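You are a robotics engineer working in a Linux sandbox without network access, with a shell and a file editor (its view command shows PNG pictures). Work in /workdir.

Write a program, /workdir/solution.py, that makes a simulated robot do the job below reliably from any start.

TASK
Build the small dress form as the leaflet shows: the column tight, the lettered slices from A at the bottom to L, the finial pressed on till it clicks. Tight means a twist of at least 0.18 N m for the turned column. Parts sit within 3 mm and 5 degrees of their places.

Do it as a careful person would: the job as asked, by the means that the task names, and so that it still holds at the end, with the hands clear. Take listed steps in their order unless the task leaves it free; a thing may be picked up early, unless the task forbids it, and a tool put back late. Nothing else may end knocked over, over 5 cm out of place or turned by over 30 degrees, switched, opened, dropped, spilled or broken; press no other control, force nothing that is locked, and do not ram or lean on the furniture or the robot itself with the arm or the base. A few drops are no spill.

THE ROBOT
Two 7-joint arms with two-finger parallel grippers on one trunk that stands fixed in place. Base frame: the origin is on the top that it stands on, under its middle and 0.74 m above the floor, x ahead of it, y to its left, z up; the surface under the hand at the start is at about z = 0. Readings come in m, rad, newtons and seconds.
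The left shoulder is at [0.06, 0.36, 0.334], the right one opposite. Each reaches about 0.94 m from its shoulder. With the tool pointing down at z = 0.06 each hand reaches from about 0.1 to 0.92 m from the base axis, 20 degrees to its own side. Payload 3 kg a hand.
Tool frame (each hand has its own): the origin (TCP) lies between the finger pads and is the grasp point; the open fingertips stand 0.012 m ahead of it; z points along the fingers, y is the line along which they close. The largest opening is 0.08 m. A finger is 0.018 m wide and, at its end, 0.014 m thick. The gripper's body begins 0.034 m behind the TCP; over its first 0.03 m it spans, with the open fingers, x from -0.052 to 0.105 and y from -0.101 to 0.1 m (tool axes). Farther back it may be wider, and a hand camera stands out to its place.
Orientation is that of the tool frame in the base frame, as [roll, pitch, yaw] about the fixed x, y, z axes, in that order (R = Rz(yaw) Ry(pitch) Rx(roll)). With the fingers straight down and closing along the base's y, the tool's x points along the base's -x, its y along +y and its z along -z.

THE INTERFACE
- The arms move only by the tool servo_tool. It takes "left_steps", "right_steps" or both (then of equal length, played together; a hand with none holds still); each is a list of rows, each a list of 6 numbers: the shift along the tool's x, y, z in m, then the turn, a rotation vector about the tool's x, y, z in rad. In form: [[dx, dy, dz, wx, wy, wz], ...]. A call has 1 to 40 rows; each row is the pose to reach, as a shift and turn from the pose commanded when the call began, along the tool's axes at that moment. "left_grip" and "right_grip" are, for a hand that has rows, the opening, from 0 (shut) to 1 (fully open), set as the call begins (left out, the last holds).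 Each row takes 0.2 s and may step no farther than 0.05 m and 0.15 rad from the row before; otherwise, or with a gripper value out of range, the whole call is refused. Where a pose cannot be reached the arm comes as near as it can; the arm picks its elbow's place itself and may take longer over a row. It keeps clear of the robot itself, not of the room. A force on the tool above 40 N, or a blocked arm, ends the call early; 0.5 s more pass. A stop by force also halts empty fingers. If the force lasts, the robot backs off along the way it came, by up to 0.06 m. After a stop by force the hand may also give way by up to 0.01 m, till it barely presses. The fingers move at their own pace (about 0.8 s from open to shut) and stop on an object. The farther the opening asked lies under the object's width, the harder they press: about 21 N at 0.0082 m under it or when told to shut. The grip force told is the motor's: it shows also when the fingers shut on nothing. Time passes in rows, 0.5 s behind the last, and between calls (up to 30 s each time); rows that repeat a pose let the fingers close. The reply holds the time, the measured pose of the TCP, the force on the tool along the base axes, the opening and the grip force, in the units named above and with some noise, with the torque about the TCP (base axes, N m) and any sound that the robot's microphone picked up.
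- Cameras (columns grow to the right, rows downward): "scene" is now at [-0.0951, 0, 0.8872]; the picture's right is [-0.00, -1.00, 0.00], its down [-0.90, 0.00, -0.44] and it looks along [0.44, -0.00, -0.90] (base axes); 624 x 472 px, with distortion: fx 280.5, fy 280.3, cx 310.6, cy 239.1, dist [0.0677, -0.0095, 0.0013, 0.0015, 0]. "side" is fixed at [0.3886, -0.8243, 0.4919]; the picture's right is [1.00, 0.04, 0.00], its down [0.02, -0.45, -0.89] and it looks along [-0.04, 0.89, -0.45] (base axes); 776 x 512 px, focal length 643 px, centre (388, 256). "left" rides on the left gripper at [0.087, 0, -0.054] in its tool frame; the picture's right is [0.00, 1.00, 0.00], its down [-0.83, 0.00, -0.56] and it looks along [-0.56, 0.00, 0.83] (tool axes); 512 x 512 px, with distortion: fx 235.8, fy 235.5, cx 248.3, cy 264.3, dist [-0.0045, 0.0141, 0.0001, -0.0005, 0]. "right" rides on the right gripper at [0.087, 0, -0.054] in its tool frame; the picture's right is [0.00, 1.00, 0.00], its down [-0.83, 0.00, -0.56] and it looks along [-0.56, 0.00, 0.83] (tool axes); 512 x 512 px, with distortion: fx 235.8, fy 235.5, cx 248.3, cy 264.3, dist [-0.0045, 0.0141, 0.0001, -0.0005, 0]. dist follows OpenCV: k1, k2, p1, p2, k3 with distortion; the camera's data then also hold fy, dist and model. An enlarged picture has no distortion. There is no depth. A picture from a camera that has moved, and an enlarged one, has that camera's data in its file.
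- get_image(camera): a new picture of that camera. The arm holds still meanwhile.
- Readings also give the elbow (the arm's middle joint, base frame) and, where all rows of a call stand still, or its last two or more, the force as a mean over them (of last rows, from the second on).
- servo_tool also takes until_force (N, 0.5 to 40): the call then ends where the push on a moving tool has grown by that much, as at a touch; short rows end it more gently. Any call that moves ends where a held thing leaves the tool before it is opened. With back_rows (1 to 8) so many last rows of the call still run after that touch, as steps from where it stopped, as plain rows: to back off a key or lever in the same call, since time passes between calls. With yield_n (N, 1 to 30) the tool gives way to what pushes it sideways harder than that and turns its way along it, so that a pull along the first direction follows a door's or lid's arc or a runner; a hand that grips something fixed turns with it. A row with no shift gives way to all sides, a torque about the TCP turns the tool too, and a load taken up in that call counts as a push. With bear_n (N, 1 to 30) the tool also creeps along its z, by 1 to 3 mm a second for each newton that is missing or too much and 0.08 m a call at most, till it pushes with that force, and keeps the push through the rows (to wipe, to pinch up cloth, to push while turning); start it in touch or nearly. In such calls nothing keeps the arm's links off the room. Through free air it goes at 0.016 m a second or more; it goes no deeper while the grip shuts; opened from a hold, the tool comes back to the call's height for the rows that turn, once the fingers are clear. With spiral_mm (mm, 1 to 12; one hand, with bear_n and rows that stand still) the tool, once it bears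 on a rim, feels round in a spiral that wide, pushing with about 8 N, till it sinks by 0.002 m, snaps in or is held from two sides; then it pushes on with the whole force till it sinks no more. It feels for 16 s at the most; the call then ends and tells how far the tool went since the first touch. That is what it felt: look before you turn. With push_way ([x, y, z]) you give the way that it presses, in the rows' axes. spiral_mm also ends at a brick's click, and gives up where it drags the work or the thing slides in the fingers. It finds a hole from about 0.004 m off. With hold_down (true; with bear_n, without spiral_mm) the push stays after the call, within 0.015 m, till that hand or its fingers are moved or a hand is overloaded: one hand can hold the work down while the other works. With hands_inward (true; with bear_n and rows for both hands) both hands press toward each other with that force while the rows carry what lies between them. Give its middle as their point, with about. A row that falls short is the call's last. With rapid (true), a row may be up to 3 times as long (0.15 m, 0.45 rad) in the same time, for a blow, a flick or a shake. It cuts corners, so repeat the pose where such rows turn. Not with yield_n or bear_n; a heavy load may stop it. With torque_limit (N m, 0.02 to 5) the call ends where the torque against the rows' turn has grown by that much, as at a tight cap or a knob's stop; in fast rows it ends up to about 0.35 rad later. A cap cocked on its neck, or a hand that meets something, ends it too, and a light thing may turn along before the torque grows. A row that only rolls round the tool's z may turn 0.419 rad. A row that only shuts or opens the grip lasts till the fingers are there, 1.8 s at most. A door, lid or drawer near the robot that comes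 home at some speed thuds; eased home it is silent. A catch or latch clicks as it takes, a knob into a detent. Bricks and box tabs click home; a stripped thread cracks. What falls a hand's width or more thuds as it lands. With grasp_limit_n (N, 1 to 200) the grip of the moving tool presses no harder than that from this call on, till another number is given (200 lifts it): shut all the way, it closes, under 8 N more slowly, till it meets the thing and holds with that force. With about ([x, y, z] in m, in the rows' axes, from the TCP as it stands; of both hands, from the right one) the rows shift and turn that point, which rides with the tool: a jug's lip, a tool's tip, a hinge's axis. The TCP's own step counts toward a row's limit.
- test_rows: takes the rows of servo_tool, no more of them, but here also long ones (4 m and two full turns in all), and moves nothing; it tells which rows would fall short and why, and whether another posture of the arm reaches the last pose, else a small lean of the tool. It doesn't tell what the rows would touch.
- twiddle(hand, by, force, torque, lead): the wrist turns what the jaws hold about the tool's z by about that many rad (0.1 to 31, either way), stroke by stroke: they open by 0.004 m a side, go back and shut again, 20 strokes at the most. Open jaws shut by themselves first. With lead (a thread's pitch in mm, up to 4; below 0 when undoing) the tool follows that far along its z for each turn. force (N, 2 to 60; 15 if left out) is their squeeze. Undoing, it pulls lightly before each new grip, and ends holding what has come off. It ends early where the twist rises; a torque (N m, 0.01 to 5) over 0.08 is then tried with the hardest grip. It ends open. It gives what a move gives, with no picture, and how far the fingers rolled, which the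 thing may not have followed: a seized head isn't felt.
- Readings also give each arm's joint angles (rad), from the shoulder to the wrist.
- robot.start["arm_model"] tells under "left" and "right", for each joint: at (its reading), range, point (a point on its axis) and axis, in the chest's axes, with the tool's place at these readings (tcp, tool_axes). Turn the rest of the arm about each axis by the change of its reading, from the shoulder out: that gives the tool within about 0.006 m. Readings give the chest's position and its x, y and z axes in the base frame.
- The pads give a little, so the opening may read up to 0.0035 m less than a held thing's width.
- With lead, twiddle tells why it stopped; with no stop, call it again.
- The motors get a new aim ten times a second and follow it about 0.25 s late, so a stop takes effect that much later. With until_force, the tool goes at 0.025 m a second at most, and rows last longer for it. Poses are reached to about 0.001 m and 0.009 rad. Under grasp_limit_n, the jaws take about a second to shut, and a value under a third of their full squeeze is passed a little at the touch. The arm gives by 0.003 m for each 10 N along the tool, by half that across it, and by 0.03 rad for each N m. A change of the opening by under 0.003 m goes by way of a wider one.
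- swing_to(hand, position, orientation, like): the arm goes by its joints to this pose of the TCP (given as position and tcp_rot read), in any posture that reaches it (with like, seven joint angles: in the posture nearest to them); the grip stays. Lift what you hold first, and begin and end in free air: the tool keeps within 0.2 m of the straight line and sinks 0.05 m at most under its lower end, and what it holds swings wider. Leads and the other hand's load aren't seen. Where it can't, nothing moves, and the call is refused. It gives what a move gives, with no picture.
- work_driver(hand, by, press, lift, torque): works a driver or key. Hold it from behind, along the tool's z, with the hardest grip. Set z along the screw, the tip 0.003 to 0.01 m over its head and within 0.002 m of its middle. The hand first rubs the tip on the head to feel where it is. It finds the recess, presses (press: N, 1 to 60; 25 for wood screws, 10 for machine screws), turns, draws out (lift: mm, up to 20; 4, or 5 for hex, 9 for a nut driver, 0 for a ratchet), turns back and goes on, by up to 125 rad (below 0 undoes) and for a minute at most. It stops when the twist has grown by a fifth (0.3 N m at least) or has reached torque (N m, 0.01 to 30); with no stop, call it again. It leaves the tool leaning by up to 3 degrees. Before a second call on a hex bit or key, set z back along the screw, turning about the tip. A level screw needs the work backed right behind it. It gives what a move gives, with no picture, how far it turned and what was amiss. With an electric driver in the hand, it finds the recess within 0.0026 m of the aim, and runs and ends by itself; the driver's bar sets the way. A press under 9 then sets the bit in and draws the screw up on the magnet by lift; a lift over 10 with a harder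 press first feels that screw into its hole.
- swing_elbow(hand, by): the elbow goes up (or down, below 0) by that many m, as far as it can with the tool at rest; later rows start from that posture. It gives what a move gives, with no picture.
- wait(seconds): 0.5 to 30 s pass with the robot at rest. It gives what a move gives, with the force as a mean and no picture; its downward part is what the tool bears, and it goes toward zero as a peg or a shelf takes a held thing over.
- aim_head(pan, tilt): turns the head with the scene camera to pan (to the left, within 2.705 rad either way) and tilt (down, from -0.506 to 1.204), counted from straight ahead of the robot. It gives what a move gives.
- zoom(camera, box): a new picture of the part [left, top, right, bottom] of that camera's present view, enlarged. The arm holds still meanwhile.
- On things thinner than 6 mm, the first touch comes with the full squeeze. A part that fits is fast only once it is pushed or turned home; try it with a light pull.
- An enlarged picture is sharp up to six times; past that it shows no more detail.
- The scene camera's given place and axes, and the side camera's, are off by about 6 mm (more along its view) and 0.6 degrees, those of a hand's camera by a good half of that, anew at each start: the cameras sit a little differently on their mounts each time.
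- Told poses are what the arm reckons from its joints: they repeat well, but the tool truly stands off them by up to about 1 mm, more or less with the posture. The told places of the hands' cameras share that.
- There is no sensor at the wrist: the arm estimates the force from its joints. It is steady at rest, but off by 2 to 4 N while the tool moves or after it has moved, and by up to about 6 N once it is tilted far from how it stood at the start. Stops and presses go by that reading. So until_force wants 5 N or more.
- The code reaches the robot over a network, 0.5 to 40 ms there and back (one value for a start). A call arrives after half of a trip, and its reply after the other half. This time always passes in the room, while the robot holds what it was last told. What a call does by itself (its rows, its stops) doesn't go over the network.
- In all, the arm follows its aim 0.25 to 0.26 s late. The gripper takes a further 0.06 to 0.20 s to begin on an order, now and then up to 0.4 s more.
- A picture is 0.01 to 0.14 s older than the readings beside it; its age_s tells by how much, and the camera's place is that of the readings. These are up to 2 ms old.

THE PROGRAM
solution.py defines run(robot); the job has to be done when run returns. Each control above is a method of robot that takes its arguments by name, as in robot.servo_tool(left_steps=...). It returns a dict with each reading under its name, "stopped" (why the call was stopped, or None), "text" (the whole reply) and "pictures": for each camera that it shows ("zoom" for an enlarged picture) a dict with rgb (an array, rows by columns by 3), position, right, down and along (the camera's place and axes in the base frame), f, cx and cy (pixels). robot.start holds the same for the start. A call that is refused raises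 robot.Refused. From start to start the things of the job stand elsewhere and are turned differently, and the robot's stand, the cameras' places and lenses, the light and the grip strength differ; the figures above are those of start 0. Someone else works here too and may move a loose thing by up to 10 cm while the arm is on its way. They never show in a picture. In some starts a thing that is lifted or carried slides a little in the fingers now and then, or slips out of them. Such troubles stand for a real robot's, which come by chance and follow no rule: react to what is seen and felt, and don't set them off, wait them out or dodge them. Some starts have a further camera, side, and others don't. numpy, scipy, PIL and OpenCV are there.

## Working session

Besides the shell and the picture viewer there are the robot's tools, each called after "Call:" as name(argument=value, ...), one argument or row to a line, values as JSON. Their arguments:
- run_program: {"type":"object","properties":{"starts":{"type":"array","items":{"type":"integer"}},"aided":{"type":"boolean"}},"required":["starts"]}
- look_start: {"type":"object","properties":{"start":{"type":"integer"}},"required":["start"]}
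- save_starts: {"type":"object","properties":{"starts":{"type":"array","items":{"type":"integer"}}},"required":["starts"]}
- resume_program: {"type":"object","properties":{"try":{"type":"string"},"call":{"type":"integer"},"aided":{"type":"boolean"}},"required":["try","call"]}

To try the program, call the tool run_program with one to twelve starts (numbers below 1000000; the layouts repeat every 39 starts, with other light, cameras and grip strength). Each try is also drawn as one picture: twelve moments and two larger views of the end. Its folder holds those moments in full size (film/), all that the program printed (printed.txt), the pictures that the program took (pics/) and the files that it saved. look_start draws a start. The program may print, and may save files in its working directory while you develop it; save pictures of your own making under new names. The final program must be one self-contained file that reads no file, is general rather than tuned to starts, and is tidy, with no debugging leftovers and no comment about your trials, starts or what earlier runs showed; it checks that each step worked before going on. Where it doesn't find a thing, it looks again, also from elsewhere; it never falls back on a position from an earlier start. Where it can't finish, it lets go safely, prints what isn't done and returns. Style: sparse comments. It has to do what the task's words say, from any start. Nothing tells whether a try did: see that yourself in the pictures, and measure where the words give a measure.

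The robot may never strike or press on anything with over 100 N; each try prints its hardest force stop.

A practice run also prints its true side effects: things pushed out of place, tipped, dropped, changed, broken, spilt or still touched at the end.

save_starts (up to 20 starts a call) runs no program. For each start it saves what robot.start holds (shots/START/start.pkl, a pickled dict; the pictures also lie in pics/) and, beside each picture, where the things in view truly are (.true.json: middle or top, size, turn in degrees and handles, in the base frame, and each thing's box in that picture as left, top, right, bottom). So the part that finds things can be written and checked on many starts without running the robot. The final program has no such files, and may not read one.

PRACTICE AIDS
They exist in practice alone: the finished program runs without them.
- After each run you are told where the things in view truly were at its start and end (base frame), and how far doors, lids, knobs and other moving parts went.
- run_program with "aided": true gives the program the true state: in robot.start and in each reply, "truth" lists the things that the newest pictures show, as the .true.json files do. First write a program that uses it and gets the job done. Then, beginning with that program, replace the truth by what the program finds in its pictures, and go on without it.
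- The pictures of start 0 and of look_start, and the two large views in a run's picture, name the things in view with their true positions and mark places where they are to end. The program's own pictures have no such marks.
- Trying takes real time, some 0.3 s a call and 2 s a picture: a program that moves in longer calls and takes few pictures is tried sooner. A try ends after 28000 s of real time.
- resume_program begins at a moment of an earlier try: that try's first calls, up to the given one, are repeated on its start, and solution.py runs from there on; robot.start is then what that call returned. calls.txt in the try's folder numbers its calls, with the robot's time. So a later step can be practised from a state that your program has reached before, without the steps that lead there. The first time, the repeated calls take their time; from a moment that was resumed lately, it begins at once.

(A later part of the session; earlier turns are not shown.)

```bash
cd /workdir && cat src/d_view.py src/e_arm.py
```

```text
# ---------------------------------------------------------------- measuring in pictures

# How many pixels away edges are looked for, round by round, when a guess is poor.
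FAR = (14, 10, 7, 4, 2.5, 2.5)


class View:
    """A picture without distortion, with the camera's told pose and its corrected pose T."""
    CHANNELS = np.array([[0.33, 0.34, 0.33], [1.2, -1.2, 0], [0.3, 0.3, -0.6]], np.float32)

    def __init__(self, picture, fix):
        self.rgb, self.f = np.asarray(picture["rgb"]), picture["f"]
        self.centre = np.array([picture["cx"], picture["cy"]])
        u, _, vt = np.linalg.svd(np.array([picture[k] for k in ("right", "down", "along")]).T)
        self.told = pose(picture["position"], u @ vt)
        self.T = self.told @ fix
        self.size = np.array(self.rgb.shape[1::-1])
        self.blurs = {}

    @property
    def eye(self):
        return self.T[:3, 3]

    def pixels(self, local):
        return local[..., :2] / np.maximum(local[..., 2:], 1e-3) * self.f + self.centre

    def project(self, points):
        return self.pixels(apply(inv(self.T), points))

    def on_plane(self, uv, z):
        flat = (np.asarray(uv, float) - self.centre) / self.f
        ray = flat @ self.T[:3, :2].T + self.T[:3, 2]
        return self.eye + ray * ((z - self.eye[2]) / np.minimum(ray[..., 2:], -1e-3))

    def shows(self, uv, border=3):
        return np.all((uv > border) & (uv < self.size - 1 - border), -1)

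    def scale(self, point):
        """Pixels per metre at this point."""
        return self.f / max(apply(inv(self.T), point)[2], 0.01)

    def tones(self, blur):
        if blur not in self.blurs:
            self.blurs[blur] = cv2.GaussianBlur(cv2.transform(self.rgb.astype(np.float32), self.CHANNELS), (0, 0), blur)
        return self.blurs[blur]


def sample(image, uv):
    uv = uv.astype(np.float32)
    return cv2.remap(image, uv[..., 0], uv[..., 1], cv2.INTER_LINEAR, borderMode=cv2.BORDER_REPLICATE)


def outline(view, shape, T, hidden=None):
    """A part's visible edge points, their pixels and their normals in the picture."""
    points, ways = shape.edges(apply(inv(T), view.eye))
    uv = view.project(apply(T, points))
    keep = view.shows(uv)
    if hidden is not None:
        keep &= ~hidden(apply(T, points), view.eye)
    along = unit(view.project(apply(T, points + 1e-4 * ways)) - uv)
    return points[keep], uv[keep], (along[:, ::-1] * [1, -1])[keep]


def snap(view, uv, normals, reach, blur):
    """For each point, the offset along its normal to the likeliest edge, and that edge's weight."""
    steps = np.arange(-reach - 1.5, reach + 1.51, 0.5)
    line = uv[:, None] + normals[:, None] * steps[:, None]
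    along = normals[:, None, ::-1] * [1, -1]
    tones = sum(sample(view.tones(blur), line + along * t) for t in (-1.6, 0, 1.6)) / 3
    slope, steps = norm(tones[:, 2:] - tones[:, :-2]), steps[1:-1]
    left, mid, right = slope[:, :-2], slope[:, 1:-1], slope[:, 2:]
    merit = np.where((mid >= left) & (mid > right), mid ** 0.7, 0) * np.exp(-(steps[1:-1] / reach) ** 2)
    i, k = np.arange(len(uv)), merit.argmax(1)
    bend = np.minimum(left[i, k] - 2 * mid[i, k] + right[i, k], -1e-6)
    offset = steps[1:-1][k] + np.clip(0.25 * (left[i, k] - right[i, k]) / bend, -0.5, 0.5)
    strength = np.where(merit[i, k] > 0, mid[i, k] * blur, 0)
    return offset, strength ** 2 / (strength ** 2 + 9)


def slide(view, shape, T, span, turns=(0,), hidden=None):
    """Shifts and turns a part on its level to where the picture's edges suit it best."""
    points, _, normals = outline(view, shape, T, hidden)
    if len(points) < 20:
        return T, 0.0
    every = 1 + len(points) // 160
    points, normals = points[::every], normals[::every]
    scale = view.scale(T[:3, 3])
    count = int(np.clip(span * scale / 2, 2, 9))
    blur = int(np.clip(round(0.45 * span * scale / count), 1, 5))
    ticks = np.linspace(-span, span, 2 * count + 1)
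    offsets = grid(ticks, ticks, [0])
    best = (T, 0.0)
    for turn in turns:
        turned = pose(T[:3, 3], (spin(turn) @ T)[:3, :3])
        uv = view.project(apply(turned, points) + offsets[:, None])
        step = norm(sample(view.tones(blur), uv + blur * normals) - sample(view.tones(blur), uv - blur * normals))
        score = np.mean(step / (step + 12), 1)
        if score.max() > best[1]:
            best = (pose(offsets[score.argmax()]) @ turned, score.max())
    return best


def fit(view, shape, T, slack, frame=None, hidden=None, reaches=FAR[2:]):
    """Refines a pose on the picture's edges; also gives the share of the edges that agree.

    slack is how far the pose is expected to be off along and about the axes of frame."""
    frame = pose(T[:3, 3]) if frame is None else frame
    local, stiffness, x = inv(frame) @ T, np.asarray(slack, float) ** -2, np.zeros(6)
    scale = view.scale(T[:3, 3])

    def moved(change):
        result = frame @ pose(change[:3], change[3:]) @ local
        return result @ spin(-yaw_of(inv(T) @ result)) if shape.round else result

    for reach in reaches:
        points, uv, normals = outline(view, shape, moved(x), hidden)
        if len(points) < 20:
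            return T, 0.0
        offset, weight = snap(view, uv, normals, reach, 1 if scale < 4500 else 1.5)
        slopes = np.stack([np.sum((view.project(apply(moved(x + d), points)) - uv) * normals, 1)
                           for d in 1e-5 * np.eye(6)], 1) * 1e5
        step = np.zeros(6)
        for width in reach * np.array([1, 0.7, 0.5, 0.4, 0.4]):
            w = weight / (1 + ((offset - slopes @ step) / width) ** 2) ** 2
            w *= 40 / len(w) / max(0.4, 0.08 * MM * scale) ** 2
            step = np.linalg.solve(slopes.T * w @ slopes + np.diag(stiffness), slopes.T @ (w * offset) - stiffness * x)
        x += step
    return moved(x), float(np.mean(weight * np.exp(-((offset - slopes @ step) / max(1, 0.25 * MM * scale)) ** 2)))


def search(view, shape, guesses, span, slack, frame=None, hidden=None):
    """The best fit that any of the rough guesses leads to."""
    small_turns = (0,) if shape.round else (-0.12, -0.06, 0, 0.06, 0.12) if len(guesses) < 9 else (-0.1, 0.1)
    slid = sorted((slide(view, shape, T, span, small_turns, hidden) for T in guesses), key=lambda guess: -guess[1])[:10]
    starts = [slide(view, shape, T, span / 4, small_turns, hidden)[0] if span > 0.015 else T for T, _ in slid]
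    tries = [(T, FAR) for T in [guesses[0]] + starts] + [(T, FAR[3:]) for T in (guesses[0], starts[0])]
    return max((fit(view, shape, T, slack, frame, hidden, reaches) for T, reaches in tries), key=lambda result: result[1])


def hues(view, known):
    """Redness, blueness and brightness of each pixel against the green table; known parts count as table."""
    image = np.log(cv2.GaussianBlur(view.rgb.astype(np.float32), (0, 0), 0.8) + 6)
    image = np.dstack([image[..., 0] - image[..., 1], image[..., 2] - image[..., 1], image[..., 1]])
    dullness = image[..., :2].max(-1)
    image -= np.median(image[dullness <= np.percentile(dullness, 18)], 0)
    for name, T in known.items():
        for solid in SHAPES[name].solids:
            uv = view.project(apply(T, solid.rings().reshape(-1, 3)))
            hull = cv2.convexHull(np.clip(uv, -2000, 2000).round().astype(np.int32))
            cv2.fillPoly(image, [hull], (0, 0, 0))
            cv2.polylines(image, [hull], True, (0, 0, 0), 5)
    return image


def is_table(hue):
    return (abs(hue[..., 0]) < 0.09) & (abs(hue[..., 1]) < 0.11)


def disc(radius):
    return cv2.getStructuringElement(cv2.MORPH_ELLIPSE, (2 * radius + 1, 2 * radius + 1))


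def bare_table(view, known):
    """A mask of the table's pixels. Black things mirror its hue, but are much darker than it."""
    hue = hues(view, known)
    green, light = is_table(hue).astype(np.float32), hue[..., 2]
    around = cv2.GaussianBlur(light * green, (0, 0), 20) / (cv2.GaussianBlur(green, (0, 0), 20) + 1e-3)
    mask = cv2.morphologyEx((green * (light > around - 0.45)).astype(np.uint8), cv2.MORPH_OPEN, disc(2))
    return cv2.morphologyEx(mask, cv2.MORPH_CLOSE, disc(2))


def patches(view, known):
    """Patches on the table that may be further parts: colour, area, middle, and way of the long axis."""
    cell, corner = 1.5 * MM, np.array([-0.1, -0.9, 0.01])
    uv = view.project(corner + grid(np.arange(640), np.arange(1400), [0]) * cell).reshape(640, 1400, 2)
    hue, seen = sample(hues(view, known), uv), view.shows(uv, 0)
    red, blue, light = np.moveaxis(hue, -1, 0)
    black = (red > 0.1) & (red < 0.32) & (blue > 0.03) & (light < -0.1)
    green = is_table(hue) & seen

    def filled(mask):
        mask = cv2.morphologyEx((mask & seen).astype(np.uint8), cv2.MORPH_CLOSE, disc(1))
        holes = [c for c in cv2.findContours(mask, cv2.RETR_LIST, cv2.CHAIN_APPROX_SIMPLE)[0] if cv2.contourArea(c) < 400]
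        for hole in holes:
            cv2.fillPoly(mask, [hole], 1)
        return mask

    warm = filled(red - 0.8 * blue > 0.33)
    cores = cv2.erode(warm, disc(9))
    small = cv2.morphologyEx(warm & ~cv2.dilate(cores, disc(12)), cv2.MORPH_OPEN, disc(3))
    dark = cv2.erode(filled(black), disc(24))
    found = []
    for mask, rim in ((cores, 9), (small, 0), (dark, 24)):
        _, labels, boxes, _ = cv2.connectedComponentsWithStats(mask)
        for label, (left, top, width, height, area) in enumerate(boxes[1:], 1):
            pad = rim + 10
            origin = np.maximum([top - pad, left - pad], 0)
            window = np.s_[origin[0]:top + height + pad, origin[1]:left + width + pad]
            blob = (labels[window] == label).astype(np.uint8)
            around = cv2.dilate(blob, disc(rim + 8)) > cv2.dilate(blob, disc(rim + 4))
            if area > 2500 or (green[window] | black[window] & (mask is not dark))[around].mean() < 0.3:
                continue
            r, b, _ = np.median(hue[window][blob > 0], 0)
            colour = ("black" if mask is dark else "red" if r > 0.85 and b > -0.4 else "brass" if b < -0.45
                      else "brown" if r > 0.43 else "tan")
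            cells = np.argwhere(blob)
            axis = np.linalg.svd(cells - cells.mean(0), full_matrices=False)[2][0]
            size = cv2.dilate(blob, disc(rim)).sum() * cell ** 2
            found.append((colour, size, corner[:2] + (origin + cells.mean(0)) * cell, np.arctan2(axis[1], axis[0])))
    return found


ROUGH = (0.01, 0.01, 0.002, 0.004, 0.004, 0.3)


def footprint(shape):
    return cv2.contourArea((shape.body.curve * shape.body.profile[:, 0].max() / MM).astype(np.float32)) * MM ** 2


def alike(colour, other):
    return colour == other or {colour, other} == {"tan", "brown"}


def may_be(name, patch):
    colour, size = patch[:2]
    shape = SHAPES[name]
    largest = footprint(shape) + 2 * shape.radius * shape.seat * 1.2
    return alike(colour, shape.colour) and 0.4 * footprint(shape) < size < 1.35 * largest


def identify(view, patch, names):
    """Fits the named parts to a patch: name -> (pose, agreement)."""
    _, _, middle, axis = patch
    guesses = []
    for name in names:
        shape = SHAPES[name]
        place = view.on_plane(view.project(np.r_[middle, 0.01]), min(shape.seat * 0.6, 0.03))
        for yaw in (0,) if shape.round else (axis, axis + np.pi):
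            turns = (0,) if shape.round else (-0.16, -0.08, 0, 0.08, 0.16)
            guesses.append((name,) + slide(view, shape, shift(*place[:2]) @ spin(yaw), 7 * MM, turns))
    found = {}
    for name, T, _ in sorted(guesses, key=lambda guess: -guess[2])[:4]:
        T, agreement = fit(view, SHAPES[name], T, ROUGH, reaches=FAR[3:])
        if agreement > found.get(name, (T, 0))[1]:
            found[name] = (T, agreement)
    return found


# ---------------------------------------------------------------- the arms

DOWN = pose(turn=np.diag([-1.0, 1.0, -1.0]))
CAMERA_PLACE = np.array([0.0866, 0.0, -0.054])
OPEN = 0.08
TIP = 0.012
UPPER_ARM, FOREARM, KINK, WRIST_OFFSET, TOOL_LENGTH = 0.316, 0.384, 0.0825, 0.088, 0.207


def tool_pose(place, yaw, lean=0.0):
    """Fingers down with the camera behind them; a positive lean lifts the camera's side."""
    return pose(place) @ spin(yaw) @ pose(turn=(0, lean, 0)) @ DOWN


def hand_boxes(opening):
    """Lower and upper corners, in the tool frame, of the blocks that make up the hand."""
    boxes = [((-0.024, -0.102, -0.07), (0.024, 0.102, -0.034)), ((-0.032, -0.102, -0.13), (0.032, 0.102, -0.07)),
             ((-0.054, -0.018, -0.082), (-0.024, 0.018, -0.04)), ((0.032, -0.008, -0.1), (0.078, 0.008, -0.06)),
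             ((0.078, -0.015, -0.06), (0.1, 0.015, -0.045)), ((0.078, -0.015, -0.082), (0.112, 0.015, -0.056))]
    half = opening / 2
    for sign in (-1, 1):
        for width, inner, outer, back, front in ((0.009, 0, 0.0145, -0.01, TIP), (0.0105, 0.004, 0.027, -0.034, -0.01)):
            low, high = sorted((sign * (half + inner), sign * (half + outer)))
            boxes.append(((-width, low, back), (width, high, front)))
    return np.array(boxes)


@functools.lru_cache(None)
def hand_points(opening):
    spacings = [0.014] * 6 + [0.008] * 4
    return np.concatenate([grid(*(np.linspace(a, b, 2 + int((b - a) / gap)) for a, b in zip(low[:2], high[:2])), (low[2], high[2]))
                           for (low, high), gap in zip(hand_boxes(opening), spacings)])


class Camera:
    """Takes enlarged pictures; fix is how the camera truly sits against its told pose."""

    def __init__(self, robot, name):
        self.robot, self.name, self.fix = robot, name, np.eye(4)
        picture = robot.start["pictures"].get(name) or robot.get_image(camera=name)["pictures"][name]
        self.plain = View(picture, self.fix)
        self.bend = picture.get("dist", [0])[0]

    def zoom(self, box):
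        reply = self.robot.zoom(camera=self.name, box=[int(b) for b in box])
        return View(reply["pictures"]["zoom"], self.fix)

    def wide(self):
        return self.zoom([0, 0, *self.plain.size])

    def close(self, told, points):
        """A picture that frames these points."""
        local = apply(inv(told @ self.fix), points)
        flat = local[:, :2] / np.maximum(local[:, 2:], 0.01)
        uv = flat * (1 + self.bend * norm(flat)[:, None] ** 2) * self.plain.f + self.plain.centre
        size = np.round(self.plain.size * np.clip(max(np.ptp(uv, axis=0) / self.plain.size), 0.19, 1))
        corner = np.round(np.clip((uv.min(0) + uv.max(0) - size) / 2, 0, self.plain.size - size))
        return self.zoom([*corner, *(corner + size)])


def turns(axis, angles):
    vectors = np.multiply.outer(angles, np.eye(3)[axis])
    return Rotation.from_rotvec(vectors.reshape(-1, 3)).as_matrix().reshape(vectors.shape + (3,))


def least_step(slopes, error):
    step = (slopes @ np.linalg.solve(slopes.transpose(0, 2, 1) @ slopes + 2e-5 * np.eye(6), error[..., None]))[..., 0]
    return step / np.maximum(1, norm(step) / 0.35)[:, None]


class Limb:
    """The geometry of one arm. Postures are arrays of seven joint angles, one row for each."""
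    AXES = (2, 1, 2, 1, 2, 1, 2)
    LINKS = np.array([(0, 0, 0), (0, 0, UPPER_ARM), (KINK, 0, 0), (-KINK, 0, FOREARM), (0, 0, 0),
                      (-WRIST_OFFSET, 0, 0), (0, 0, TOOL_LENGTH)])
    # Spheres that cover the right arm: link, middle from the link's end, radius, in mm.
    SPHERES = np.array([(0, 0, 0, -140, 65), (0, 0, 0, 0, 65), (0, 0, 75, 0, 60), (0, 0, -75, 0, 60), (1, 0, 0, -186, 65),
                        (1, 0, 0, -86, 65), (2, 0, 50, 0, 60), (2, 0, -50, 0, 60), (3, 0, 0, -300, 60), (3, 0, 0, -210, 60),
                        (4, 0, 65, -100, 45), (4, 0, 0, 0, 55), (4, 0, 75, 0, 55), (6, 0, 0, -250, 52), (6, 0, 0, -200, 50),
                        (6, 0, 0, -140, 48), (6, 0, 0, -72, 42), (6, 0, 68, -72, 42), (6, 0, -68, -72, 42),
                        (6, 94, 0, -64, 25), (6, 0, 0, -15, 35)])
    RADII, WRIST = SPHERES[:, 4] * MM, slice(9, 16)

    def __init__(self, shoulder, ranges):
        self.shoulder, self.ranges = np.array(shoulder), np.array(ranges)
        self.side = np.sign(shoulder[1])
        self.signs = np.where(np.equal(self.AXES, 2), -self.side, 1)
        self.middle_roll, self.tightest = self.ranges[6].mean(), self.ranges[3, 1] - 0.03
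        self.parks = np.array([tool_pose(self.shoulder + apply(spin(self.side * bearing), (reach, 0, 0.07)), self.side * bearing)
                               for bearing, reach in ((0.45, 0.4), (0.95, 0.33), (1.4, 0.3), (0, 0.4), (-0.45, 0.43), (-0.9, 0.43))])

    def bearing(self, points):
        return np.arctan2(points[..., 1] - self.shoulder[1], points[..., 0] - self.shoulder[0])

    def links(self, postures):
        """The pose of each link's end; the last is the tool's."""
        frames = np.tile(np.eye(4), (len(postures), 7, 1, 1))
        axes, place = np.eye(3), self.shoulder
        for k, angles in enumerate(np.transpose(postures * self.signs)):
            axes = axes @ turns(self.AXES[k], angles)
            place = place + axes @ self.LINKS[k]
            frames[:, k, :3, :3], frames[:, k, :3, 3] = axes, place
        return frames

    def upright(self, poses):
        """Postures with the elbow straight up that come near the poses."""
        flange = poses[:, :3, 3] - TOOL_LENGTH * poses[:, :3, 2]
        bearing = self.bearing(flange)
        local = turns(2, -bearing) @ poses[:, :3, :3]
        pitch = np.arctan2(local[:, 0, 2], local[:, 2, 2]) % (2 * np.pi)
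        local = turns(1, -pitch) @ local
        roll = self.middle_roll + wrap(self.signs[6] * np.arctan2(local[:, 1, 0], local[:, 0, 0]) - self.middle_roll)
        out = norm(flange[:, :2] - self.shoulder[:2]) + WRIST_OFFSET * np.cos(pitch)
        up = flange[:, 2] - self.shoulder[2] - WRIST_OFFSET * np.sin(pitch)
        a, b, c = np.hypot(UPPER_ARM, KINK), np.hypot(FOREARM, KINK), np.clip(np.hypot(out, up), 0.2, 0.7)
        upper = np.arctan2(out, up) - np.arccos((a * a + c * c - b * b) / (2 * a * c)) - np.arctan(KINK / UPPER_ARM)
        fore = np.arctan2(out, up) + np.arccos((b * b + c * c - a * a) / (2 * b * c)) + np.arctan(KINK / FOREARM)
        # Near the base the elbow bends no farther, so the wrist goes to one side.
        swivel = 0.6 * (fore - upper > self.tightest) * np.sign(roll - self.middle_roll)
        return np.stack([self.signs[0] * bearing, upper, 0 * c, fore - upper, swivel, pitch - fore, roll - swivel], 1)

    def postures(self, poses, like=None):
        """Postures for the poses, and their strain: zero if easy, one or more if out of reach."""
        poses = np.asarray(poses)
        postures = self.upright(poses) if like is None else np.tile(like, (len(poses), 1))
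        for _ in range(20):
            postures[:, 3] = np.minimum(postures[:, 3], self.tightest)
            frames = self.links(postures)
            tool = frames[:, 6]
            error = np.c_[poses[:, :3, 3] - tool[:, :3, 3],
                          0.2 * Rotation.from_matrix(poses[:, :3, :3] @ tool[:, :3, :3].transpose(0, 2, 1)).as_rotvec()]
            if norm(error).max() < 0.3 * MM:
                break
            axes = np.stack([frames[:, k, :3, axis] * self.signs[k] for k, axis in enumerate(self.AXES)], 1)
            pivots = frames[..., :3, 3][:, [0, 0, 1, 2, 3, 4, 5]]
            slopes = np.dstack([np.cross(axes, tool[:, None, :3, 3] - pivots), 0.2 * axes])
            slopes[(postures[:, 3] >= self.tightest) & (least_step(slopes, error)[:, 3] > 0), 3] = 0
            postures = postures + least_step(slopes, error)
        spare = np.minimum(postures - self.ranges[:, 0], self.ranges[:, 1] - postures) / (0.6, 0.4, 2, 0.05, 2.6, 0.4, 0.5)
        strain = np.max([1.25 * (1 - spare.min(1)), (1.05 - postures[:, 3]) / 0.35, abs(postures[:, 4]) / 1.8], 0)
        return postures, np.where(norm(error) < MM, strain, np.inf)

    def skew(self, poses):
        """How far the forearm rolls for a lean to the side; with the wrist straight, any such lean flips it."""
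        across = turns(2, self.bearing(poses[:, :3, 3] - TOOL_LENGTH * poses[:, :3, 2]))[..., 1]
        return np.arctan2(abs(np.sum(poses[:, :3, 2] * across, 1)), np.maximum(self.upright(poses)[:, 5], 0) + 0.03)

    def spheres(self, postures):
        frames = self.links(postures)[:, self.SPHERES[:, 0]]
        middles = self.SPHERES[:, 1:4] * (1, -self.side, 1) * MM
        return np.einsum("nkij,kj->nki", frames[..., :3, :3], middles) + frames[..., :3, 3]

    def gaps(self, postures, other, other_postures):
        """For each pair of postures, the gaps between this arm's spheres and the other arm's."""
        distance = norm(self.spheres(postures)[:, None, :, None] - other.spheres(other_postures)[:, None])
        return distance - self.RADII[:, None] - self.RADII

    def room(self, postures, other, other_postures):
        """The room that each posture leaves to the robot itself, with the other arm in the best of its postures."""
        return np.minimum(self.gaps(postures, other, other_postures).min((2, 3)).max(1), self.room_to_self(postures))

    def room_to_self(self, postures):
        spheres = self.spheres(postures)
        return np.min(norm(spheres[:, 10:, None] - spheres[:, None, :4]) - self.RADII[10:, None] - self.RADII[:4], (1, 2))


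class Arm(Limb):
    """One arm with its gripper and camera."""

    def __init__(self, robot, name, readings, sounds):
        model = robot.start["arm_model"][name]
        super().__init__(np.add(readings["chest position"], model["point"][0]), model["range"])
        self.robot, self.name, self.readings, self.sounds = robot, name, readings, sounds
        self.camera = Camera(robot, name)
        self.mount = inv(self.now) @ self.camera.plain.told
        self.aim = self.now
        # Farther to the side than this, the arm goes only where the table has been seen.
        self.flank = max(abs(self.shoulder[1]) + 0.38, self.side * self.now[1, 3] + 0.2)
        self.offsets = []
        self.calibrated = False
        self.hold = None

    @property
    def now(self):
        return pose(self.read("position"), Rotation.from_euler("xyz", self.read("tcp_rot")).as_matrix())

    @property
    def posture(self):
        return np.array(self.read("joint angles"))

    @property
    def gap(self):
        return self.read("finger_gap")

    def read(self, reading):
        return self.readings[f"{self.name}_{reading}"]

    def call(self, control, **arguments):
        try:
            reply = getattr(self.robot, control)(**arguments)
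        except self.robot.Refused as refusal:
            self.aim = self.now
            raise NoWay(str(refusal)) from None
        self.readings.update(reply)
        self.sounds.update(re.findall(r"\w+", " ".join(re.findall(r"heard:(.*)", reply["text"]))))
        drift = apart(self.aim, self.now)[1]
        self.aim = between(self.aim, self.now, 0.3) if drift < 0.025 else self.now
        log_reply(self, control, reply)  # DEV
        if self.hold and self.gap < self.hold.width - 0.005:
            name, self.hold = self.hold.name, None
            raise Lost(name, self.now[:3, 3])
        return reply

    def rows(self, poses):
        base = inv(pose(self.now[:3, 3], self.aim[:3, :3]))
        return {f"{self.name}_steps": [np.r_[(base @ T)[:3, 3], rotvec(base @ T)].tolist() for T in poses]}

    def follow(self, poses, opening=None, **options):
        """Plays the poses as rows; gives the last reply."""
        if opening is not None:
            options[f"{self.name}_grip"] = float(np.clip(opening / OPEN, 0, 1))
        for first in range(0, len(poses), 40):
            rows = self.rows(poses[first:first + 40])
            self.aim = poses[first:first + 40][-1]
            reply = self.call("servo_tool", **rows, **options)
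            if reply["stopped"] or apart(self.now, poses[first:first + 40][-1])[0] > 0.004:
                break
        return reply

    def expect(self, reply, goal):
        distance, angle = apart(self.now, goal)
        if reply["stopped"]:
            raise Trouble(f"the {self.name} hand was stopped on its way")
        if distance > 0.006 or angle > 0.04:
            raise NoWay(f"the {self.name} hand fell short")

    def swing(self, goal, posture):
        self.aim = goal
        self.expect(self.call("swing_to", hand=self.name, position=goal[:3, 3].tolist(), like=posture.tolist(),
                              orientation=Rotation.from_matrix(goal[:3, :3]).as_euler("xyz").tolist()), goal)

    def raise_elbow(self):
        if abs(self.posture[2]) > 0.8:
            self.call("swing_elbow", hand=self.name, by=0.3)

    def go(self, *corners, **options):
        starts = (pose(self.now[:3, 3], self.aim[:3, :3]),) + corners
        self.expect(self.follow([T for a, b in zip(starts, corners) for T in straight(a, b)], **options), corners[-1])

    def line(self, goal, step=0.04, **options):
        return self.follow(straight(pose(self.now[:3, 3], self.aim[:3, :3]), goal, step), **options)

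    def lift(self, by, step=0.02, **options):
        return self.line(pose(self.now[:3, 3] + (0, 0, by), self.aim[:3, :3]), step, **options)

    def roll(self, by, step, sink=0.0, **options):
        """Turns the tool about its own axis; gives how far it got."""
        start, before = pose(self.now[:3, 3], self.aim[:3, :3]), self.posture[6]
        shares = np.linspace(0, 1, 2 + int(abs(by) / step))[1:]
        self.follow([start @ shift(z=sink * share) @ spin(by * share) for share in shares], **options)
        roughly = self.signs[6] * (self.posture[6] - before)
        return roughly + wrap(yaw_of(inv(start) @ self.now) - roughly)

    def set_opening(self, opening):
        return self.lift(0, opening=opening)

    def settle(self, goal, point, within):
        """Brings a point that rides with the tool to where it is with the tool at goal."""
        for _ in range(5):
            error = apply(goal, point) - apply(self.now, point)
            if norm(error * (1, 1, 0.5)) < within:
                break
            self.line(pose(self.now[:3, 3] + error, self.aim[:3, :3]))
        return norm((apply(goal, point) - apply(self.now, point))[:2])

    def look(self, points=None):
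        view = self.camera.wide() if points is None else self.camera.close(self.now @ self.mount, points)
        self.offsets.append(view.told[:3, 3] - apply(self.now, CAMERA_PLACE))
        view.told = pose(-np.mean(self.offsets, 0)) @ view.told
        view.T = view.told @ self.camera.fix
        return view

    def hides(self, points, eye, with_load=True):
        """Which of the points the hand, and what it holds, hide from eye."""
        back = inv(self.now)
        start = apply(back, eye)
        rays = apply(back, points) - start + 1e-9
        boxes = hand_boxes(self.gap)[[0, 6, 7, 8, 9]] + np.array([[-0.8], [0.8]]) * MM
        times = (boxes - start)[:, :, None] / rays
        hidden = np.any(times.min(1).max(-1) < np.minimum(times.max(1).min(-1), 1), 0)
        if with_load and self.hold:
            back = inv(self.now @ self.hold.part)
            hidden |= SHAPES[self.hold.name].hides(apply(back, points), apply(back, eye))
        return hidden


def straight(start, goal, step=0.04):
    distance, angle = apart(start, goal)
    count = int(max(1, np.ceil(distance / step), np.ceil(angle / 0.12)))
    return [between(start, goal, k / count) for k in range(1, count + 1)]
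```

```bash
cd /workdir && cat src/f_room.py src/g_grips.py src/h_survey.py
```

```text
# ---------------------------------------------------------------- room to move

Stop = namedtuple("Stop", "pose posture cost")
ROOMY = 0.05
LIFTS = (0, 0.02, 0.04, 0.07, 0.1, 0.14, 0.18, 0.22, 0.26, 0.3, 0.35)
BENDS = ((), (0.5,), (0.9,), (0.1,), (0.33, 0.67), (0.1, 0.5, 0.9))


class Relief:
    """The height of whatever stands on each cell of the table."""
    CELL, CORNER, SIZE = 4 * MM, np.array([-0.3, -1.1]), (330, 600)
    LEAFLET_SLOPE, LEAFLET_TOP, CLUTTER, WALL = 1.75, 0.275, 0.12, 2.0
    BOWL = np.array([(np.sin(a) * np.cos(b), np.sin(a) * np.sin(b), -np.cos(a))
                     for a in (0.6, 1.1, 1.55) for b in np.arange(10) * np.pi / 5 + a])

    def __init__(self, heights):
        self.heights = heights.astype(np.float32)

    @classmethod
    def cells(cls):
        return cls.CORNER + grid(*map(np.arange, cls.SIZE)).reshape(*cls.SIZE, 2) * cls.CELL

    @classmethod
    def robot_itself(cls, limbs):
        xy = cls.cells()
        x, y = np.moveaxis(xy, -1, 0)
        layers = [0.08 * (np.hypot(x, y) < 0.053), 0.112 * ((abs(x + 0.03) < 0.1) & (abs(y) < 0.029)),
                  cls.WALL * ((abs(x + 0.05) < 0.07) & (abs(y) < 0.025))]
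        for limb in limbs:
            layers.append(0.14 * (norm(xy - limb.shoulder[:2]) < 0.082))
            layers.append(0.14 * ((x < limb.shoulder[0]) & (abs(y - limb.shoulder[1]) < 0.1)))
        return np.max(layers, 0)

    @classmethod
    def flanks(cls, arms):
        return np.any([arm.side * cls.cells()[..., 1] > arm.flank for arm in arms], 0)

    @classmethod
    def unknown(cls, arms):
        return cls(np.maximum(cls.robot_itself(arms), np.where(cls.flanks(arms), cls.WALL, cls.LEAFLET_TOP)))

    @classmethod
    def from_views(cls, sights, arms):
        """All but the parts: other things as high as the views allow, the leaflets as slopes, the walls.

        Each sight is a view with the parts in it that are to count as bare table."""
        xy = cls.cells()
        views, masks = [view for view, _ in sights], [bare_table(*sight) for sight in sights]

        def clear(z):
            points, seen = np.dstack([xy, np.full(cls.SIZE, z)]), np.zeros(cls.SIZE, bool)
            for view, mask in zip(views, masks):
                uv, near = view.project(points), norm(points - view.eye) < 0.2 + 1.4 * view.eye[2]
                seen |= near & view.shows(uv) & (sample(mask, uv) > 0)
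            return seen

        _, labels, boxes, _ = cv2.connectedComponentsWithStats(cv2.morphologyEx(clear(0).astype(np.uint8), cv2.MORPH_OPEN, disc(1)))
        free = labels == 1 + boxes[1:, 4].argmax()
        x, y = np.moveaxis(xy, -1, 0)
        last = ndimage.grey_opening(ndimage.grey_closing(np.max(x * free, 0), 50), 25)
        last = np.where(last > 0.3, last, np.percentile(last[last > 0.3], 20))
        wall = np.maximum(ndimage.maximum_filter(last, 100), last.max() - 0.03) - 0.005
        robot = cls(cls.robot_itself(arms))
        taken = ~free & (x > 0.06) & (x < last - 0.012) & (robot.widened(0.02).heights == 0)
        taken = cv2.morphologyEx(taken.astype(np.uint8), cv2.MORPH_OPEN, np.ones((2, 2)))
        table = y[0, free.sum(0) * cls.CELL > 0.08]
        beyond = cls.flanks(arms) & ((y < table.min() + 0.03) | (y > table.max() - 0.03))
        heights = np.where((x > wall) | beyond, cls.WALL, np.clip((x - last) * cls.LEAFLET_SLOPE, 0, cls.LEAFLET_TOP))
        standing = taken > 0
        for z in np.r_[np.arange(0.01, 0.08, 0.005), np.arange(0.08, cls.CLUTTER + MM, 0.01)]:
            heights = np.maximum(heights, z * standing)
            standing = (cv2.dilate(standing.astype(np.uint8), disc(1)) & cv2.dilate(taken, disc(2)) > 0) & ~clear(z)
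        return cls(np.maximum(heights, robot.heights))

    def with_parts(self, parts, margin=0.0):
        heights = self.heights.copy()
        for name, T in parts.items():
            for band in SHAPES[name].bands:
                points = apply(T, band)
                cells = np.clip(((points[:, :2] - self.CORNER) / self.CELL).round().astype(np.int32), 9, np.array(self.SIZE) - 10)
                low, high = cells.min(0) - 9, cells.max(0) + 10
                stamp = np.zeros(high - low, np.uint8)
                cv2.fillPoly(stamp, [cv2.convexHull((cells - low)[:, ::-1].astype(np.int32))], 1)
                window = heights[low[0]:high[0], low[1]:high[1]]
                np.maximum(window, cv2.dilate(stamp, disc(round(margin / self.CELL))) * points[:, 2].max(), out=window)
        return Relief(heights)

    def widened(self, margin):
        return Relief(cv2.dilate(self.heights, disc(round(margin / self.CELL))))

    def at(self, points):
        i, j = (np.clip(((points[..., k] - self.CORNER[k]) / self.CELL + 0.5).astype(int), 0, self.SIZE[k] - 1) for k in (0, 1))
        return self.heights[i, j]

    def headroom(self, limb, postures, opening, load=None):
        """How far the hand, its load and the wrist could sink in each posture."""
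        hand = hand_points(round(opening, 3))
        points = hand if load is None else np.concatenate([hand, load])
        poses = limb.links(postures)[:, 6]
        wrist = limb.spheres(postures)[:, limb.WRIST, None] + limb.RADII[limb.WRIST, None, None] * self.BOWL
        wrist[..., 2] -= 0.018 * (wrist[..., 2] < 0.055)
        points = np.hstack([points @ poses[:, :3, :3].transpose(0, 2, 1) + poses[:, None, :3, 3], wrist.reshape(len(poses), -1, 3)])
        floor = self.at(points)
        # The robot keeps its hands well away from the bases of its arms.
        x, y, _ = np.moveaxis(points[:, :len(hand)], -1, 0)
        least = np.where(hand[:, 0] > 0.05, 0.097, 0.102)
        floor[np.nonzero(np.hypot(x - limb.shoulder[0], abs(y) - abs(limb.shoulder[1])) < least)] = 0.16
        return np.min(points[..., 2] - floor, 1)


def sweep(first, last):
    return np.linspace(first, last, 3 + int(abs(last - first).max() / 0.04))


class Router:
    """Finds ways for one arm, with its load, over the relief and past the other arm."""

    def __init__(self, arm, other, relief):
        self.arm, self.other, self.relief = arm, other, relief
        self.tight, self.roomy = (Relief(np.maximum(np.minimum(relief.widened(margin).heights, 0.32), relief.widened(wall).heights))
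                                  for margin, wall in ((0.012, 0), (0.02, 0.004)))
        self.load = None if arm.hold is None else apply(arm.hold.part, SHAPES[arm.hold.name].points)

    def room(self, postures):
        return np.minimum(self.arm.room(np.atleast_2d(postures), self.other, self.other.posture[None]), ROOMY)

    def free(self, postures):
        return self.roomy.headroom(self.arm, postures, self.arm.gap, self.load) > 0.012

    def stops_over(self, T, like):
        """Places in free air that a straight line joins to the pose."""
        arm, stops = self.arm, {}
        outward = T[:2, 3] - arm.shoulder[:2]
        easier = unit(outward) * np.sign(0.5 - norm(outward))
        for slant in ((0, 0), 0.4 * easier, easier, (0.7 * np.sign(0.35 - T[0, 3]), 0)):
            poses = np.array([pose(lift * np.r_[slant, 1]) @ T for lift in LIFTS])
            postures, strain = arm.postures(poses, like)
            clear = (self.relief.headroom(arm, postures, arm.gap, self.load) >= 0) | (norm(slant) == 0)
            open_way = np.logical_and.accumulate(np.r_[True, ((strain < 1.25) & clear)[1:]])
            least = np.minimum.accumulate(self.room(postures))
            costs = LIFTS + 0.01 * norm(slant) + 20 * (least[0] - least) + 0.2 * abs(postures[:, 2])
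            for k in np.flatnonzero(open_way & self.free(postures)):
                if k not in stops or costs[k] < stops[k].cost:
                    stops[k] = Stop(poses[k], postures[k], costs[k])
        return list(stops.values())

    def swing_cost(self, first, last):
        postures = sweep(first, last)
        places = self.arm.links(postures)[:, 6, :3, 3]
        direct = norm(np.cross(places - places[0], unit(places[-1] - places[0]))).max() < 0.16
        even = places[:, 2].min() > places[[0, -1], 2].min() - 0.04
        if not (direct and even and self.free(postures).all()):
            return np.inf
        rooms = self.room(postures)
        return 20 * (rooms[[0, -1]].min() - rooms.min())

    def via(self, start, end, share):
        arm = self.arm
        T = arm.links((start.posture + share * (end.posture - start.posture))[None])[0, 6]
        T[:3, 3] = np.r_[arm.shoulder[:2] + 0.36 * unit(T[:2, 3] - arm.shoulder[:2]), max(start.pose[2, 3], end.pose[2, 3])]
        postures, strain = arm.postures([T])
        return [Stop(T, postures[0], 0)] if strain[0] < 1 else []

    def route(self, goal):
        """The lowest clear way to goal: straight up or back, a few swings, straight in."""
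        starts, ends = self.stops_over(self.arm.now, self.arm.posture), self.stops_over(goal, None)
        ways = [(1.1 * start.cost + end.cost + 0.15 * len(bends), start, end, bends)
                for start, end, bends in itertools.product(starts, ends, BENDS)]
        lowest, best = np.inf, None
        for cost, start, end, bends in sorted(ways, key=lambda way: way[0]):
            if cost >= lowest:
                break
            stops = [start, *(stop for share in bends for stop in self.via(start, end, share)), end]
            for first, last in zip(stops, stops[1:]):
                cost += self.swing_cost(first.posture, last.posture) if cost < lowest else 0
            if cost < lowest:
                lowest, best = cost, stops
        if best is None:
            raise NoWay(f"the {self.arm.name} hand has no clear way")
        return best

    def swing(self, stop):
        """Goes on to a stop, if the way is clear from the posture that the arm has truly taken."""
        arm, postures = self.arm, sweep(self.arm.posture, stop.posture)
        if self.tight.headroom(arm, postures, arm.gap, self.load).min() < 0.005:
            log("   replan", arm.posture.round(2))  # DEV
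            return False
        try:
            arm.swing(stop.pose, stop.posture)
        except NoWay:
            log("   refused", show(stop.pose), stop.posture.round(2), self.room(np.linspace(arm.posture, stop.posture, 6)).round(3))  # DEV
            if self.room(stop.posture)[0] < ROOMY or abs(arm.posture - postures[0]).max() > 0.05:
                raise
            # Out of a tight place, rows may get through where a swing does not.
            arm.go(*arm.links(np.linspace(arm.posture, stop.posture, 12)[1:-1])[:, 6], stop.pose)
        return True


# ---------------------------------------------------------------- grips

# What a grip is good for; one that will do for mounting will also do for carrying.
SLIDE, CARRY, MOUNT = range(3)
# tool is the hand's pose in the part's frame.
Grip = namedtuple("Grip", "tool width opening cost use")
# part is the part's pose in the tool frame.
Hold = namedtuple("Hold", "name part width")
# A place to squeeze, with the fingertips' height over the part's bottom; lengths in mm.
Pinch = namedtuple("Pinch", "middle yaws tip width cost")
AROUND = np.arange(16) * np.pi / 8
LEANS = (0, 0.2, -0.2, 0.4, -0.4, -0.5, 0.6, -0.7, 0.85, 0.93, 1.0, 1.15)
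ROUND_PINCHES = {"collar": [(2, 30, 0)], "column": [(37.5, 27.2, 0), (12, 27.2, 1)], "neck": [(7.5, 24.8, 0), (12, 24.4, 1), (23, 6, 2.5)],
                 "ring": [(1.5, 27, 0)], "finial": [(2, 17, 0), (7, 17, 1), (10.5, 17, 2.5)]}
# Where a toppled round part is taken, in mm from its bottom.
WAISTS = {"collar": (5,), "column": (44, 19), "neck": (16.5,), "ring": (4,), "finial": (14,)}


def make_grip(tool, width, cost, use, aside=0.0):
    return Grip(tool @ shift(y=aside), width * MM, min(width * MM + 0.014 + 2 * abs(aside), OPEN), cost, use)


def tip_depth(lean):
    return TIP * np.cos(lean) + 0.009 * abs(np.sin(lean))


def tips_at(place, yaw, lean):
    """The tool's pose with the lowest edge of the fingertips at place."""
    ahead = max(TIP * abs(np.sin(lean)) - 0.009 * np.cos(lean), 0)
    return tool_pose(place + apply(spin(yaw), (np.sign(lean) * ahead, 0, tip_depth(lean))), yaw, lean)


def pinches(name):
    shape = SHAPES[name]
    if shape.round:
        return [Pinch((0, 0), AROUND, *pinch) for pinch in ROUND_PINCHES[name]]
    body, top, lengthwise = shape.body, shape.seat / MM + 0.7, (np.pi / 2, -np.pi / 2)
    found = [Pinch((0, (body.back - body.front) / 2), (0, np.pi), tip, body.front + body.back, cost)
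             for tip, cost in ((2, 0), (6.5, 1.5))]
    if body.half <= 35:
        found.append(Pinch((0, 0), lengthwise, 2, 2 * body.half, 1))
    if name == "L":
        return found + [Pinch((0, 0), AROUND, top, 10, 3)]
    return found + [Pinch((0.75, 0), lengthwise, top, 37.4, 3), Pinch((15, 0), AROUND, top, 9, 4), Pinch((-15, 0), AROUND, top, 6, 5)]


@functools.lru_cache(None)
def upright_grips(name):
    found = []
    for pinch in pinches(name):
        for yaw, lean in itertools.product(pinch.yaws, LEANS):
            tool, cost = tips_at(np.r_[pinch.middle, pinch.tip] * MM, yaw, lean), pinch.cost + 2 * abs(lean)
            found.append(make_grip(tool, pinch.width, cost, MOUNT if pinch.cost < 2 else CARRY))
            if not SHAPES[name].flat and pinch.tip <= 12:
                # With the hand to one side, a closing finger pushes the part to the middle.
                found += [make_grip(tool, pinch.width, cost + 3, CARRY, aside) for aside in (0.021, -0.021)]
    return found


def face_down(shape):
    return pose((0, 0, shape.rim), (0, np.pi, 0))


@functools.lru_cache(None)
def touches(name, overturned):
    """Ways to lay both fingertips, or one of them, on a flat part's upper face."""
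    shape, found = SHAPES[name], []
    for yaw, lean, inward, side in itertools.product(AROUND, (0, 0.4, -0.4, -0.6, 0.8, 1.0), (0, 0.65), (0, 1, -1)):
        back = np.sign(lean) * spin(yaw)[:2, 0]
        spot = back * inward * shape.body.profile[-1, 0] / max(shape.body.gauge(back), 1e-6)
        tool = tips_at(np.r_[spot, shape.rim], yaw, lean) @ shift(y=side * (OPEN / 2 + 0.006))
        if lean or side:
            found.append(Grip(face_down(shape) @ tool if overturned else tool, 0, OPEN * abs(side),
                              abs(lean) + inward + 0.5 * abs(side), SLIDE))
    return found


@functools.lru_cache(None)
def toppled_grips(name):
    """Grips for a round part on its side, or a plate on its face. The more one leans, the farther it can turn the part."""
    shape, on_side, found = SHAPES[name], pose(turn=(0, -np.pi / 2, 0)), []
    for side, lean in itertools.product((0, 1), LEANS):
        cost = 4 - 3 * abs(lean - 0.18)
        if shape.round:
            width = pinches(name)[0].width
            height = max(0.003 + tip_depth(lean) - width * MM / 2, 0)
            found += [make_grip(on_side @ tool_pose((waist * MM, 0, height), side * np.pi, lean), width, cost, CARRY)
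                      for waist in WAISTS[name]]
            by_the_ends = on_side @ tool_pose((shape.height / 2, 0, height), (side + 0.5) * np.pi, lean)
            found.append(make_grip(by_the_ends, shape.height / MM, 5 + abs(lean), CARRY))
        else:
            found += [make_grip(face_down(shape) @ tips_at(np.r_[pinch.middle, pinch.tip] * MM, pinch.yaws[side], lean),
                                pinch.width, cost + pinch.cost, CARRY) for pinch in pinches(name) if pinch.cost < 2]
    return found


def grips(name, T):
    """The ways to take a part that lies at T."""
    return toppled_grips(name) if toppled(T) else upright_grips(name)


# ---------------------------------------------------------------- finding things

ON_TABLE = (0.01, 0.01, 0.0005, 0.004, 0.004, 0.3)


def frame_of(name, T, margin):
    """Points that a picture of this part should take in."""
    return (apply(T, SHAPES[name].points)[:, None] + margin * np.r_[np.eye(3), -np.eye(3)]).reshape(-1, 3)


class Bench:
    """Both arms, and what is known of the table."""

    def __init__(self, robot):
        self.robot = robot
        self.readings, self.sounds = dict(robot.start), set()
        self.arms = [Arm(robot, name, self.readings, self.sounds) for name in HANDS]
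        self.head = Camera(robot, "scene")
        self.ground, self.sights = Relief.unknown(self.arms), []
        self.loose, self.built, self.missing = {}, {}, {}
        self.checked = set()

    def lose(self, name, near):
        log("   missing", name)  # DEV
        self.loose.pop(name, None)
        self.checked.discard(name)
        self.missing[name] = np.array(near)

    def other(self, arm):
        return self.arms[arm is self.arms[0]]

    def relief(self, without=(), built=None):
        built = self.built if built is None else built
        relief = self.ground.with_parts({n: T for n, T in {**self.loose, **built}.items() if n not in without})
        return relief.with_parts({n: T for n, T in built.items() if n not in without and n != "foot"}, 0.008)

    def router(self, arm):
        return Router(arm, self.other(arm), self.relief())

    def rise(self, arm, height):
        stops = self.router(arm).stops_over(arm.now, arm.posture)
        if stops and arm.now[2, 3] < height - 0.01:
            arm.go(min(stops, key=lambda stop: stop.cost + 4 * max(height - stop.pose[2, 3], 0)).pose)
        arm.raise_elbow()

    def make_way(self, arm, postures, weights=1.0):
        """Parks the other arm where it leaves most room for these postures."""
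        other = self.other(arm)
        gaps = arm.gaps(postures, other, np.r_[[other.posture], other.upright(other.parks)])
        crowding = np.max(norm(np.maximum(0.08 - gaps.min(2), 0)).T * weights, 1)
        for k in np.argsort(crowding.round(3), kind="stable"):
            if crowding[k] > crowding[0] - 0.003:
                return
            with contextlib.suppress(NoWay):
                return self.move(other, other.parks[k - 1])

    def move(self, arm, goal):
        router = self.router(arm)
        for _ in range(4):
            start, *stops = router.route(goal)
            if start.pose[2, 3] > arm.now[2, 3] + 0.005:
                arm.go(start.pose)
                arm.raise_elbow()
            if all(router.swing(stop) for stop in stops):
                if stops[-1].pose[2, 3] > goal[2, 3] + 0.005:
                    arm.go(goal)
                return
        raise NoWay(f"the {arm.name} hand finds no clear way")

    def travel(self, arm, goal):
        low = arm.upright(np.array([arm.now, goal]))
        high = arm.upright(np.array([shift(z=max(0.2 - T[2, 3], 0)) @ T for T in (arm.now, goal)]))
        self.make_way(arm, np.r_[low, np.linspace(*low, 12), np.linspace(*high, 12)], np.r_[1, 1, np.full(24, 0.5)])
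        self.move(arm, goal)

    def spot(self, arm, view, known):
        """Looks closer at each unexplained patch in a wide view: a list of (name, pose, agreement, view)."""
        todo = [p for p in patches(view, known) if any(may_be(n, p) for n in SHAPES)]
        found = []
        while todo:
            first = min(todo, key=lambda p: p[2][1])[2]
            group = [p for p in todo if abs(p[2][0] - first[0]) < 0.12 and p[2][1] - first[1] < 0.2]
            todo = [p for p in todo if not any(p is q for q in group)]
            close = arm.look(np.concatenate([np.c_[p[2] + circle(0.02 + 0.75 * p[1] ** 0.5), np.full(24, 0.01)] for p in group]))
            for patch in group:
                fits = identify(close, patch, [n for n in SHAPES if may_be(n, patch)])
                log("   patch", patch[0], round(patch[1] * 1e6), patch[2].round(3), {n: round(f[1], 2) for n, f in fits.items()})  # DEV
                if fits:
                    name = max(fits, key=lambda n: fits[n][1])
                    found.append((name, *fits[name], close))
        return found

    def kit_middle(self):
        """How far to the side the wooden parts lie, as the head sees it."""
        for pan in (None, 0.0, 0.7, -0.7):
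            if pan is not None:
                self.robot.aim_head(pan=pan, tilt=1.1)
            sides = [middle[1] for colour, size, middle, _ in patches(self.head.wide(), {}) if colour == "tan" and size > 1e-3]
            if len(sides) >= 3:
                return float(np.median(sides))
        return 0.0

    def overlook(self, x, y):
        """Takes the nearer hand high over this place, and the other one out of its sight."""
        arm, other = self.arms[int(y < 0)], self.arms[int(y >= 0)]
        if other.side * other.now[1, 3] < 0.3:
            with contextlib.suppress(NoWay):
                self.travel(other, other.parks[0])
        row = grid([x], arm.shoulder[1] + np.linspace(-0.6, 0.6, 61))
        sides = row[self.ground.at(row) < Relief.WALL, 1]
        self.travel(arm, tool_pose((x, np.clip(y, sides.min() + 0.16, sides.max() - 0.16), 0.44), 0, 0.4))
        return arm

    def survey(self):
        for arm in self.arms:
            self.rise(arm, 0.36)
        middle = self.kit_middle()
        # The head's bracket turns with it.
        self.robot.aim_head(pan=0.0, tilt=1.1)
        best, views = {}, []
        for count, (x, side) in enumerate(((0.42, 0), (0.42, 0.3), (0.42, -0.3), (0.5, 0.3), (0.5, -0.3),
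                                           (0.34, 0.12), (0.34, -0.12), (0.42, 0.5), (0.42, -0.5))):
            sure = {n: found[0] for n, found in best.items() if found[1] > SURE}
            if count >= 3 and len(sure) == len(SHAPES) or count >= 5 and len(best) == len(SHAPES):
                break
            with contextlib.suppress(NoWay):
                arm = self.overlook(x, middle + side)
                views.append((arm, arm.look()))
                for name, T, agreement, view in self.spot(arm, views[-1][1], sure):
                    if agreement > best.get(name, (T, LIKELY))[1]:
                        best[name] = (T, agreement, view, arm)
                self.loose = {name: found[0] for name, found in best.items()}
                self.ground = Relief.from_views([(view, self.loose) for _, view in views], self.arms)
            if "foot" in best:
                middle = best["foot"][0][1, 3]
        log("found", {n: round(f[1], 2) for n, f in best.items()})  # DEV
        for arm in self.arms:
            with contextlib.suppress(Trouble):
                self.calibrate(arm)
        for arm, view in views:
            view.T = view.told @ arm.camera.fix
        for name, (T, _, view, arm) in best.items():
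            uv = view.project(T[:3, 3])
            corrected = copy.copy(view)
            corrected.T = view.told @ arm.camera.fix
            self.loose[name] = fit(corrected, SHAPES[name], pose(corrected.on_plane(uv, 0), T[:3, :3]), ON_TABLE)[0]
        self.sights = [(view, dict(self.loose)) for _, view in views]
        self.ground = Relief.from_views(self.sights, self.arms)
        for name in self.missing:
            del self.loose[name]
        dump("survey", dict(views=[(v.rgb, v.f, v.centre, v.T) for _, v in views], loose=self.loose, fix=[a.camera.fix for a in self.arms], heights=self.ground.heights, offsets=[a.offsets for a in self.arms]))  # DEV
        if "foot" not in best:
            raise Trouble("the foot is not found")
        if not any(arm.calibrated for arm in self.arms):
            raise Trouble("the hands' cameras could not be calibrated")
        self.built["foot"] = level(self.loose.pop("foot"))
        for name in set(ORDER) - set(best):
            self.lose(name, self.built["foot"][:3, 3])

    def calibrate(self, arm):
        """Finds how the hand's camera truly sits, from views of one slice from several sides."""
        relief = self.relief().widened(0.02)
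        plans = []
        for name in set(self.loose) & set(OVALS):
            place = self.loose[name][:3, 3]
            yaws = arm.bearing(place) + arm.side * (arm.middle_roll + np.array([1.3, 1.3, 0, -1.3]))
            poses = np.array([tool_pose(place + (0, 0, z), yaw) @ shift(x) for yaw, z, x
                              in zip(yaws, (0.24, 0.08, 0.08, 0.08), (0.04, 0, -0.04, 0))])
            postures, strain = arm.postures(poses)
            if relief.headroom(arm, postures, OPEN).min() > 0.005 and strain.max() < 1:
                plans.append((strain.max() + norm(place[:2] - (0.36, 0.5 * arm.shoulder[1])), name, poses))
        for _, name, poses in sorted(plans, key=lambda plan: plan[0])[:4]:
            with contextlib.suppress(NoWay):
                views = []
                for goal in poses:
                    self.travel(arm, goal)
                    views.append(arm.look(frame_of(name, self.loose[name], 0.016)))
                fix, error = hand_eye(views, SHAPES[name], self.loose[name])
                log("calibrated", arm.name, name, (np.r_[fix[:3, 3], rotvec(fix)] * 1000).round(2), error)  # DEV
                if error < 0.4 * MM:
                    arm.camera.fix, arm.calibrated = fix, True
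                    return
                self.lose(name, self.loose[name][:3, 3])
                self.rise(arm, 0.16)
        raise Trouble(f"the {arm.name} camera could not be calibrated")


def hand_eye(views, shape, T):
    """The camera's offset that makes the views agree on one flat-lying part, and the error left."""
    points = shape.body.rings()[1, :-1:8]
    seen = []
    for view in views:
        found = slide(view, shape, T, 0.016, (-0.04, 0, 0.04))[0]
        found, agreement = fit(view, shape, found, (0.02, 0.02, 0.02, 0.02, 0.02, 0.3), reaches=FAR)
        log("   calibration view", round(agreement, 2))  # DEV
        if agreement < LIKELY:
            return np.eye(4), np.inf
        seen.append(apply(inv(view.T) @ found, points))

    def errors(x):
        placed = apply(shift(x[6], x[7]) @ spin(x[8]), points)
        return np.concatenate([apply(view.told @ pose(x[:3], x[3:6]), p) - placed for view, p in zip(views, seen)]).ravel()

    x = least_squares(lambda x: np.r_[errors(x) / (0.6 * MM), x[:3] / 0.004, x[3:6] / 0.006],
                      np.r_[np.zeros(6), T[:2, 3], yaw_of(T)], x_scale=0.01).x
    return pose(x[:3], x[3:6]), float(np.std(errors(x)))
```

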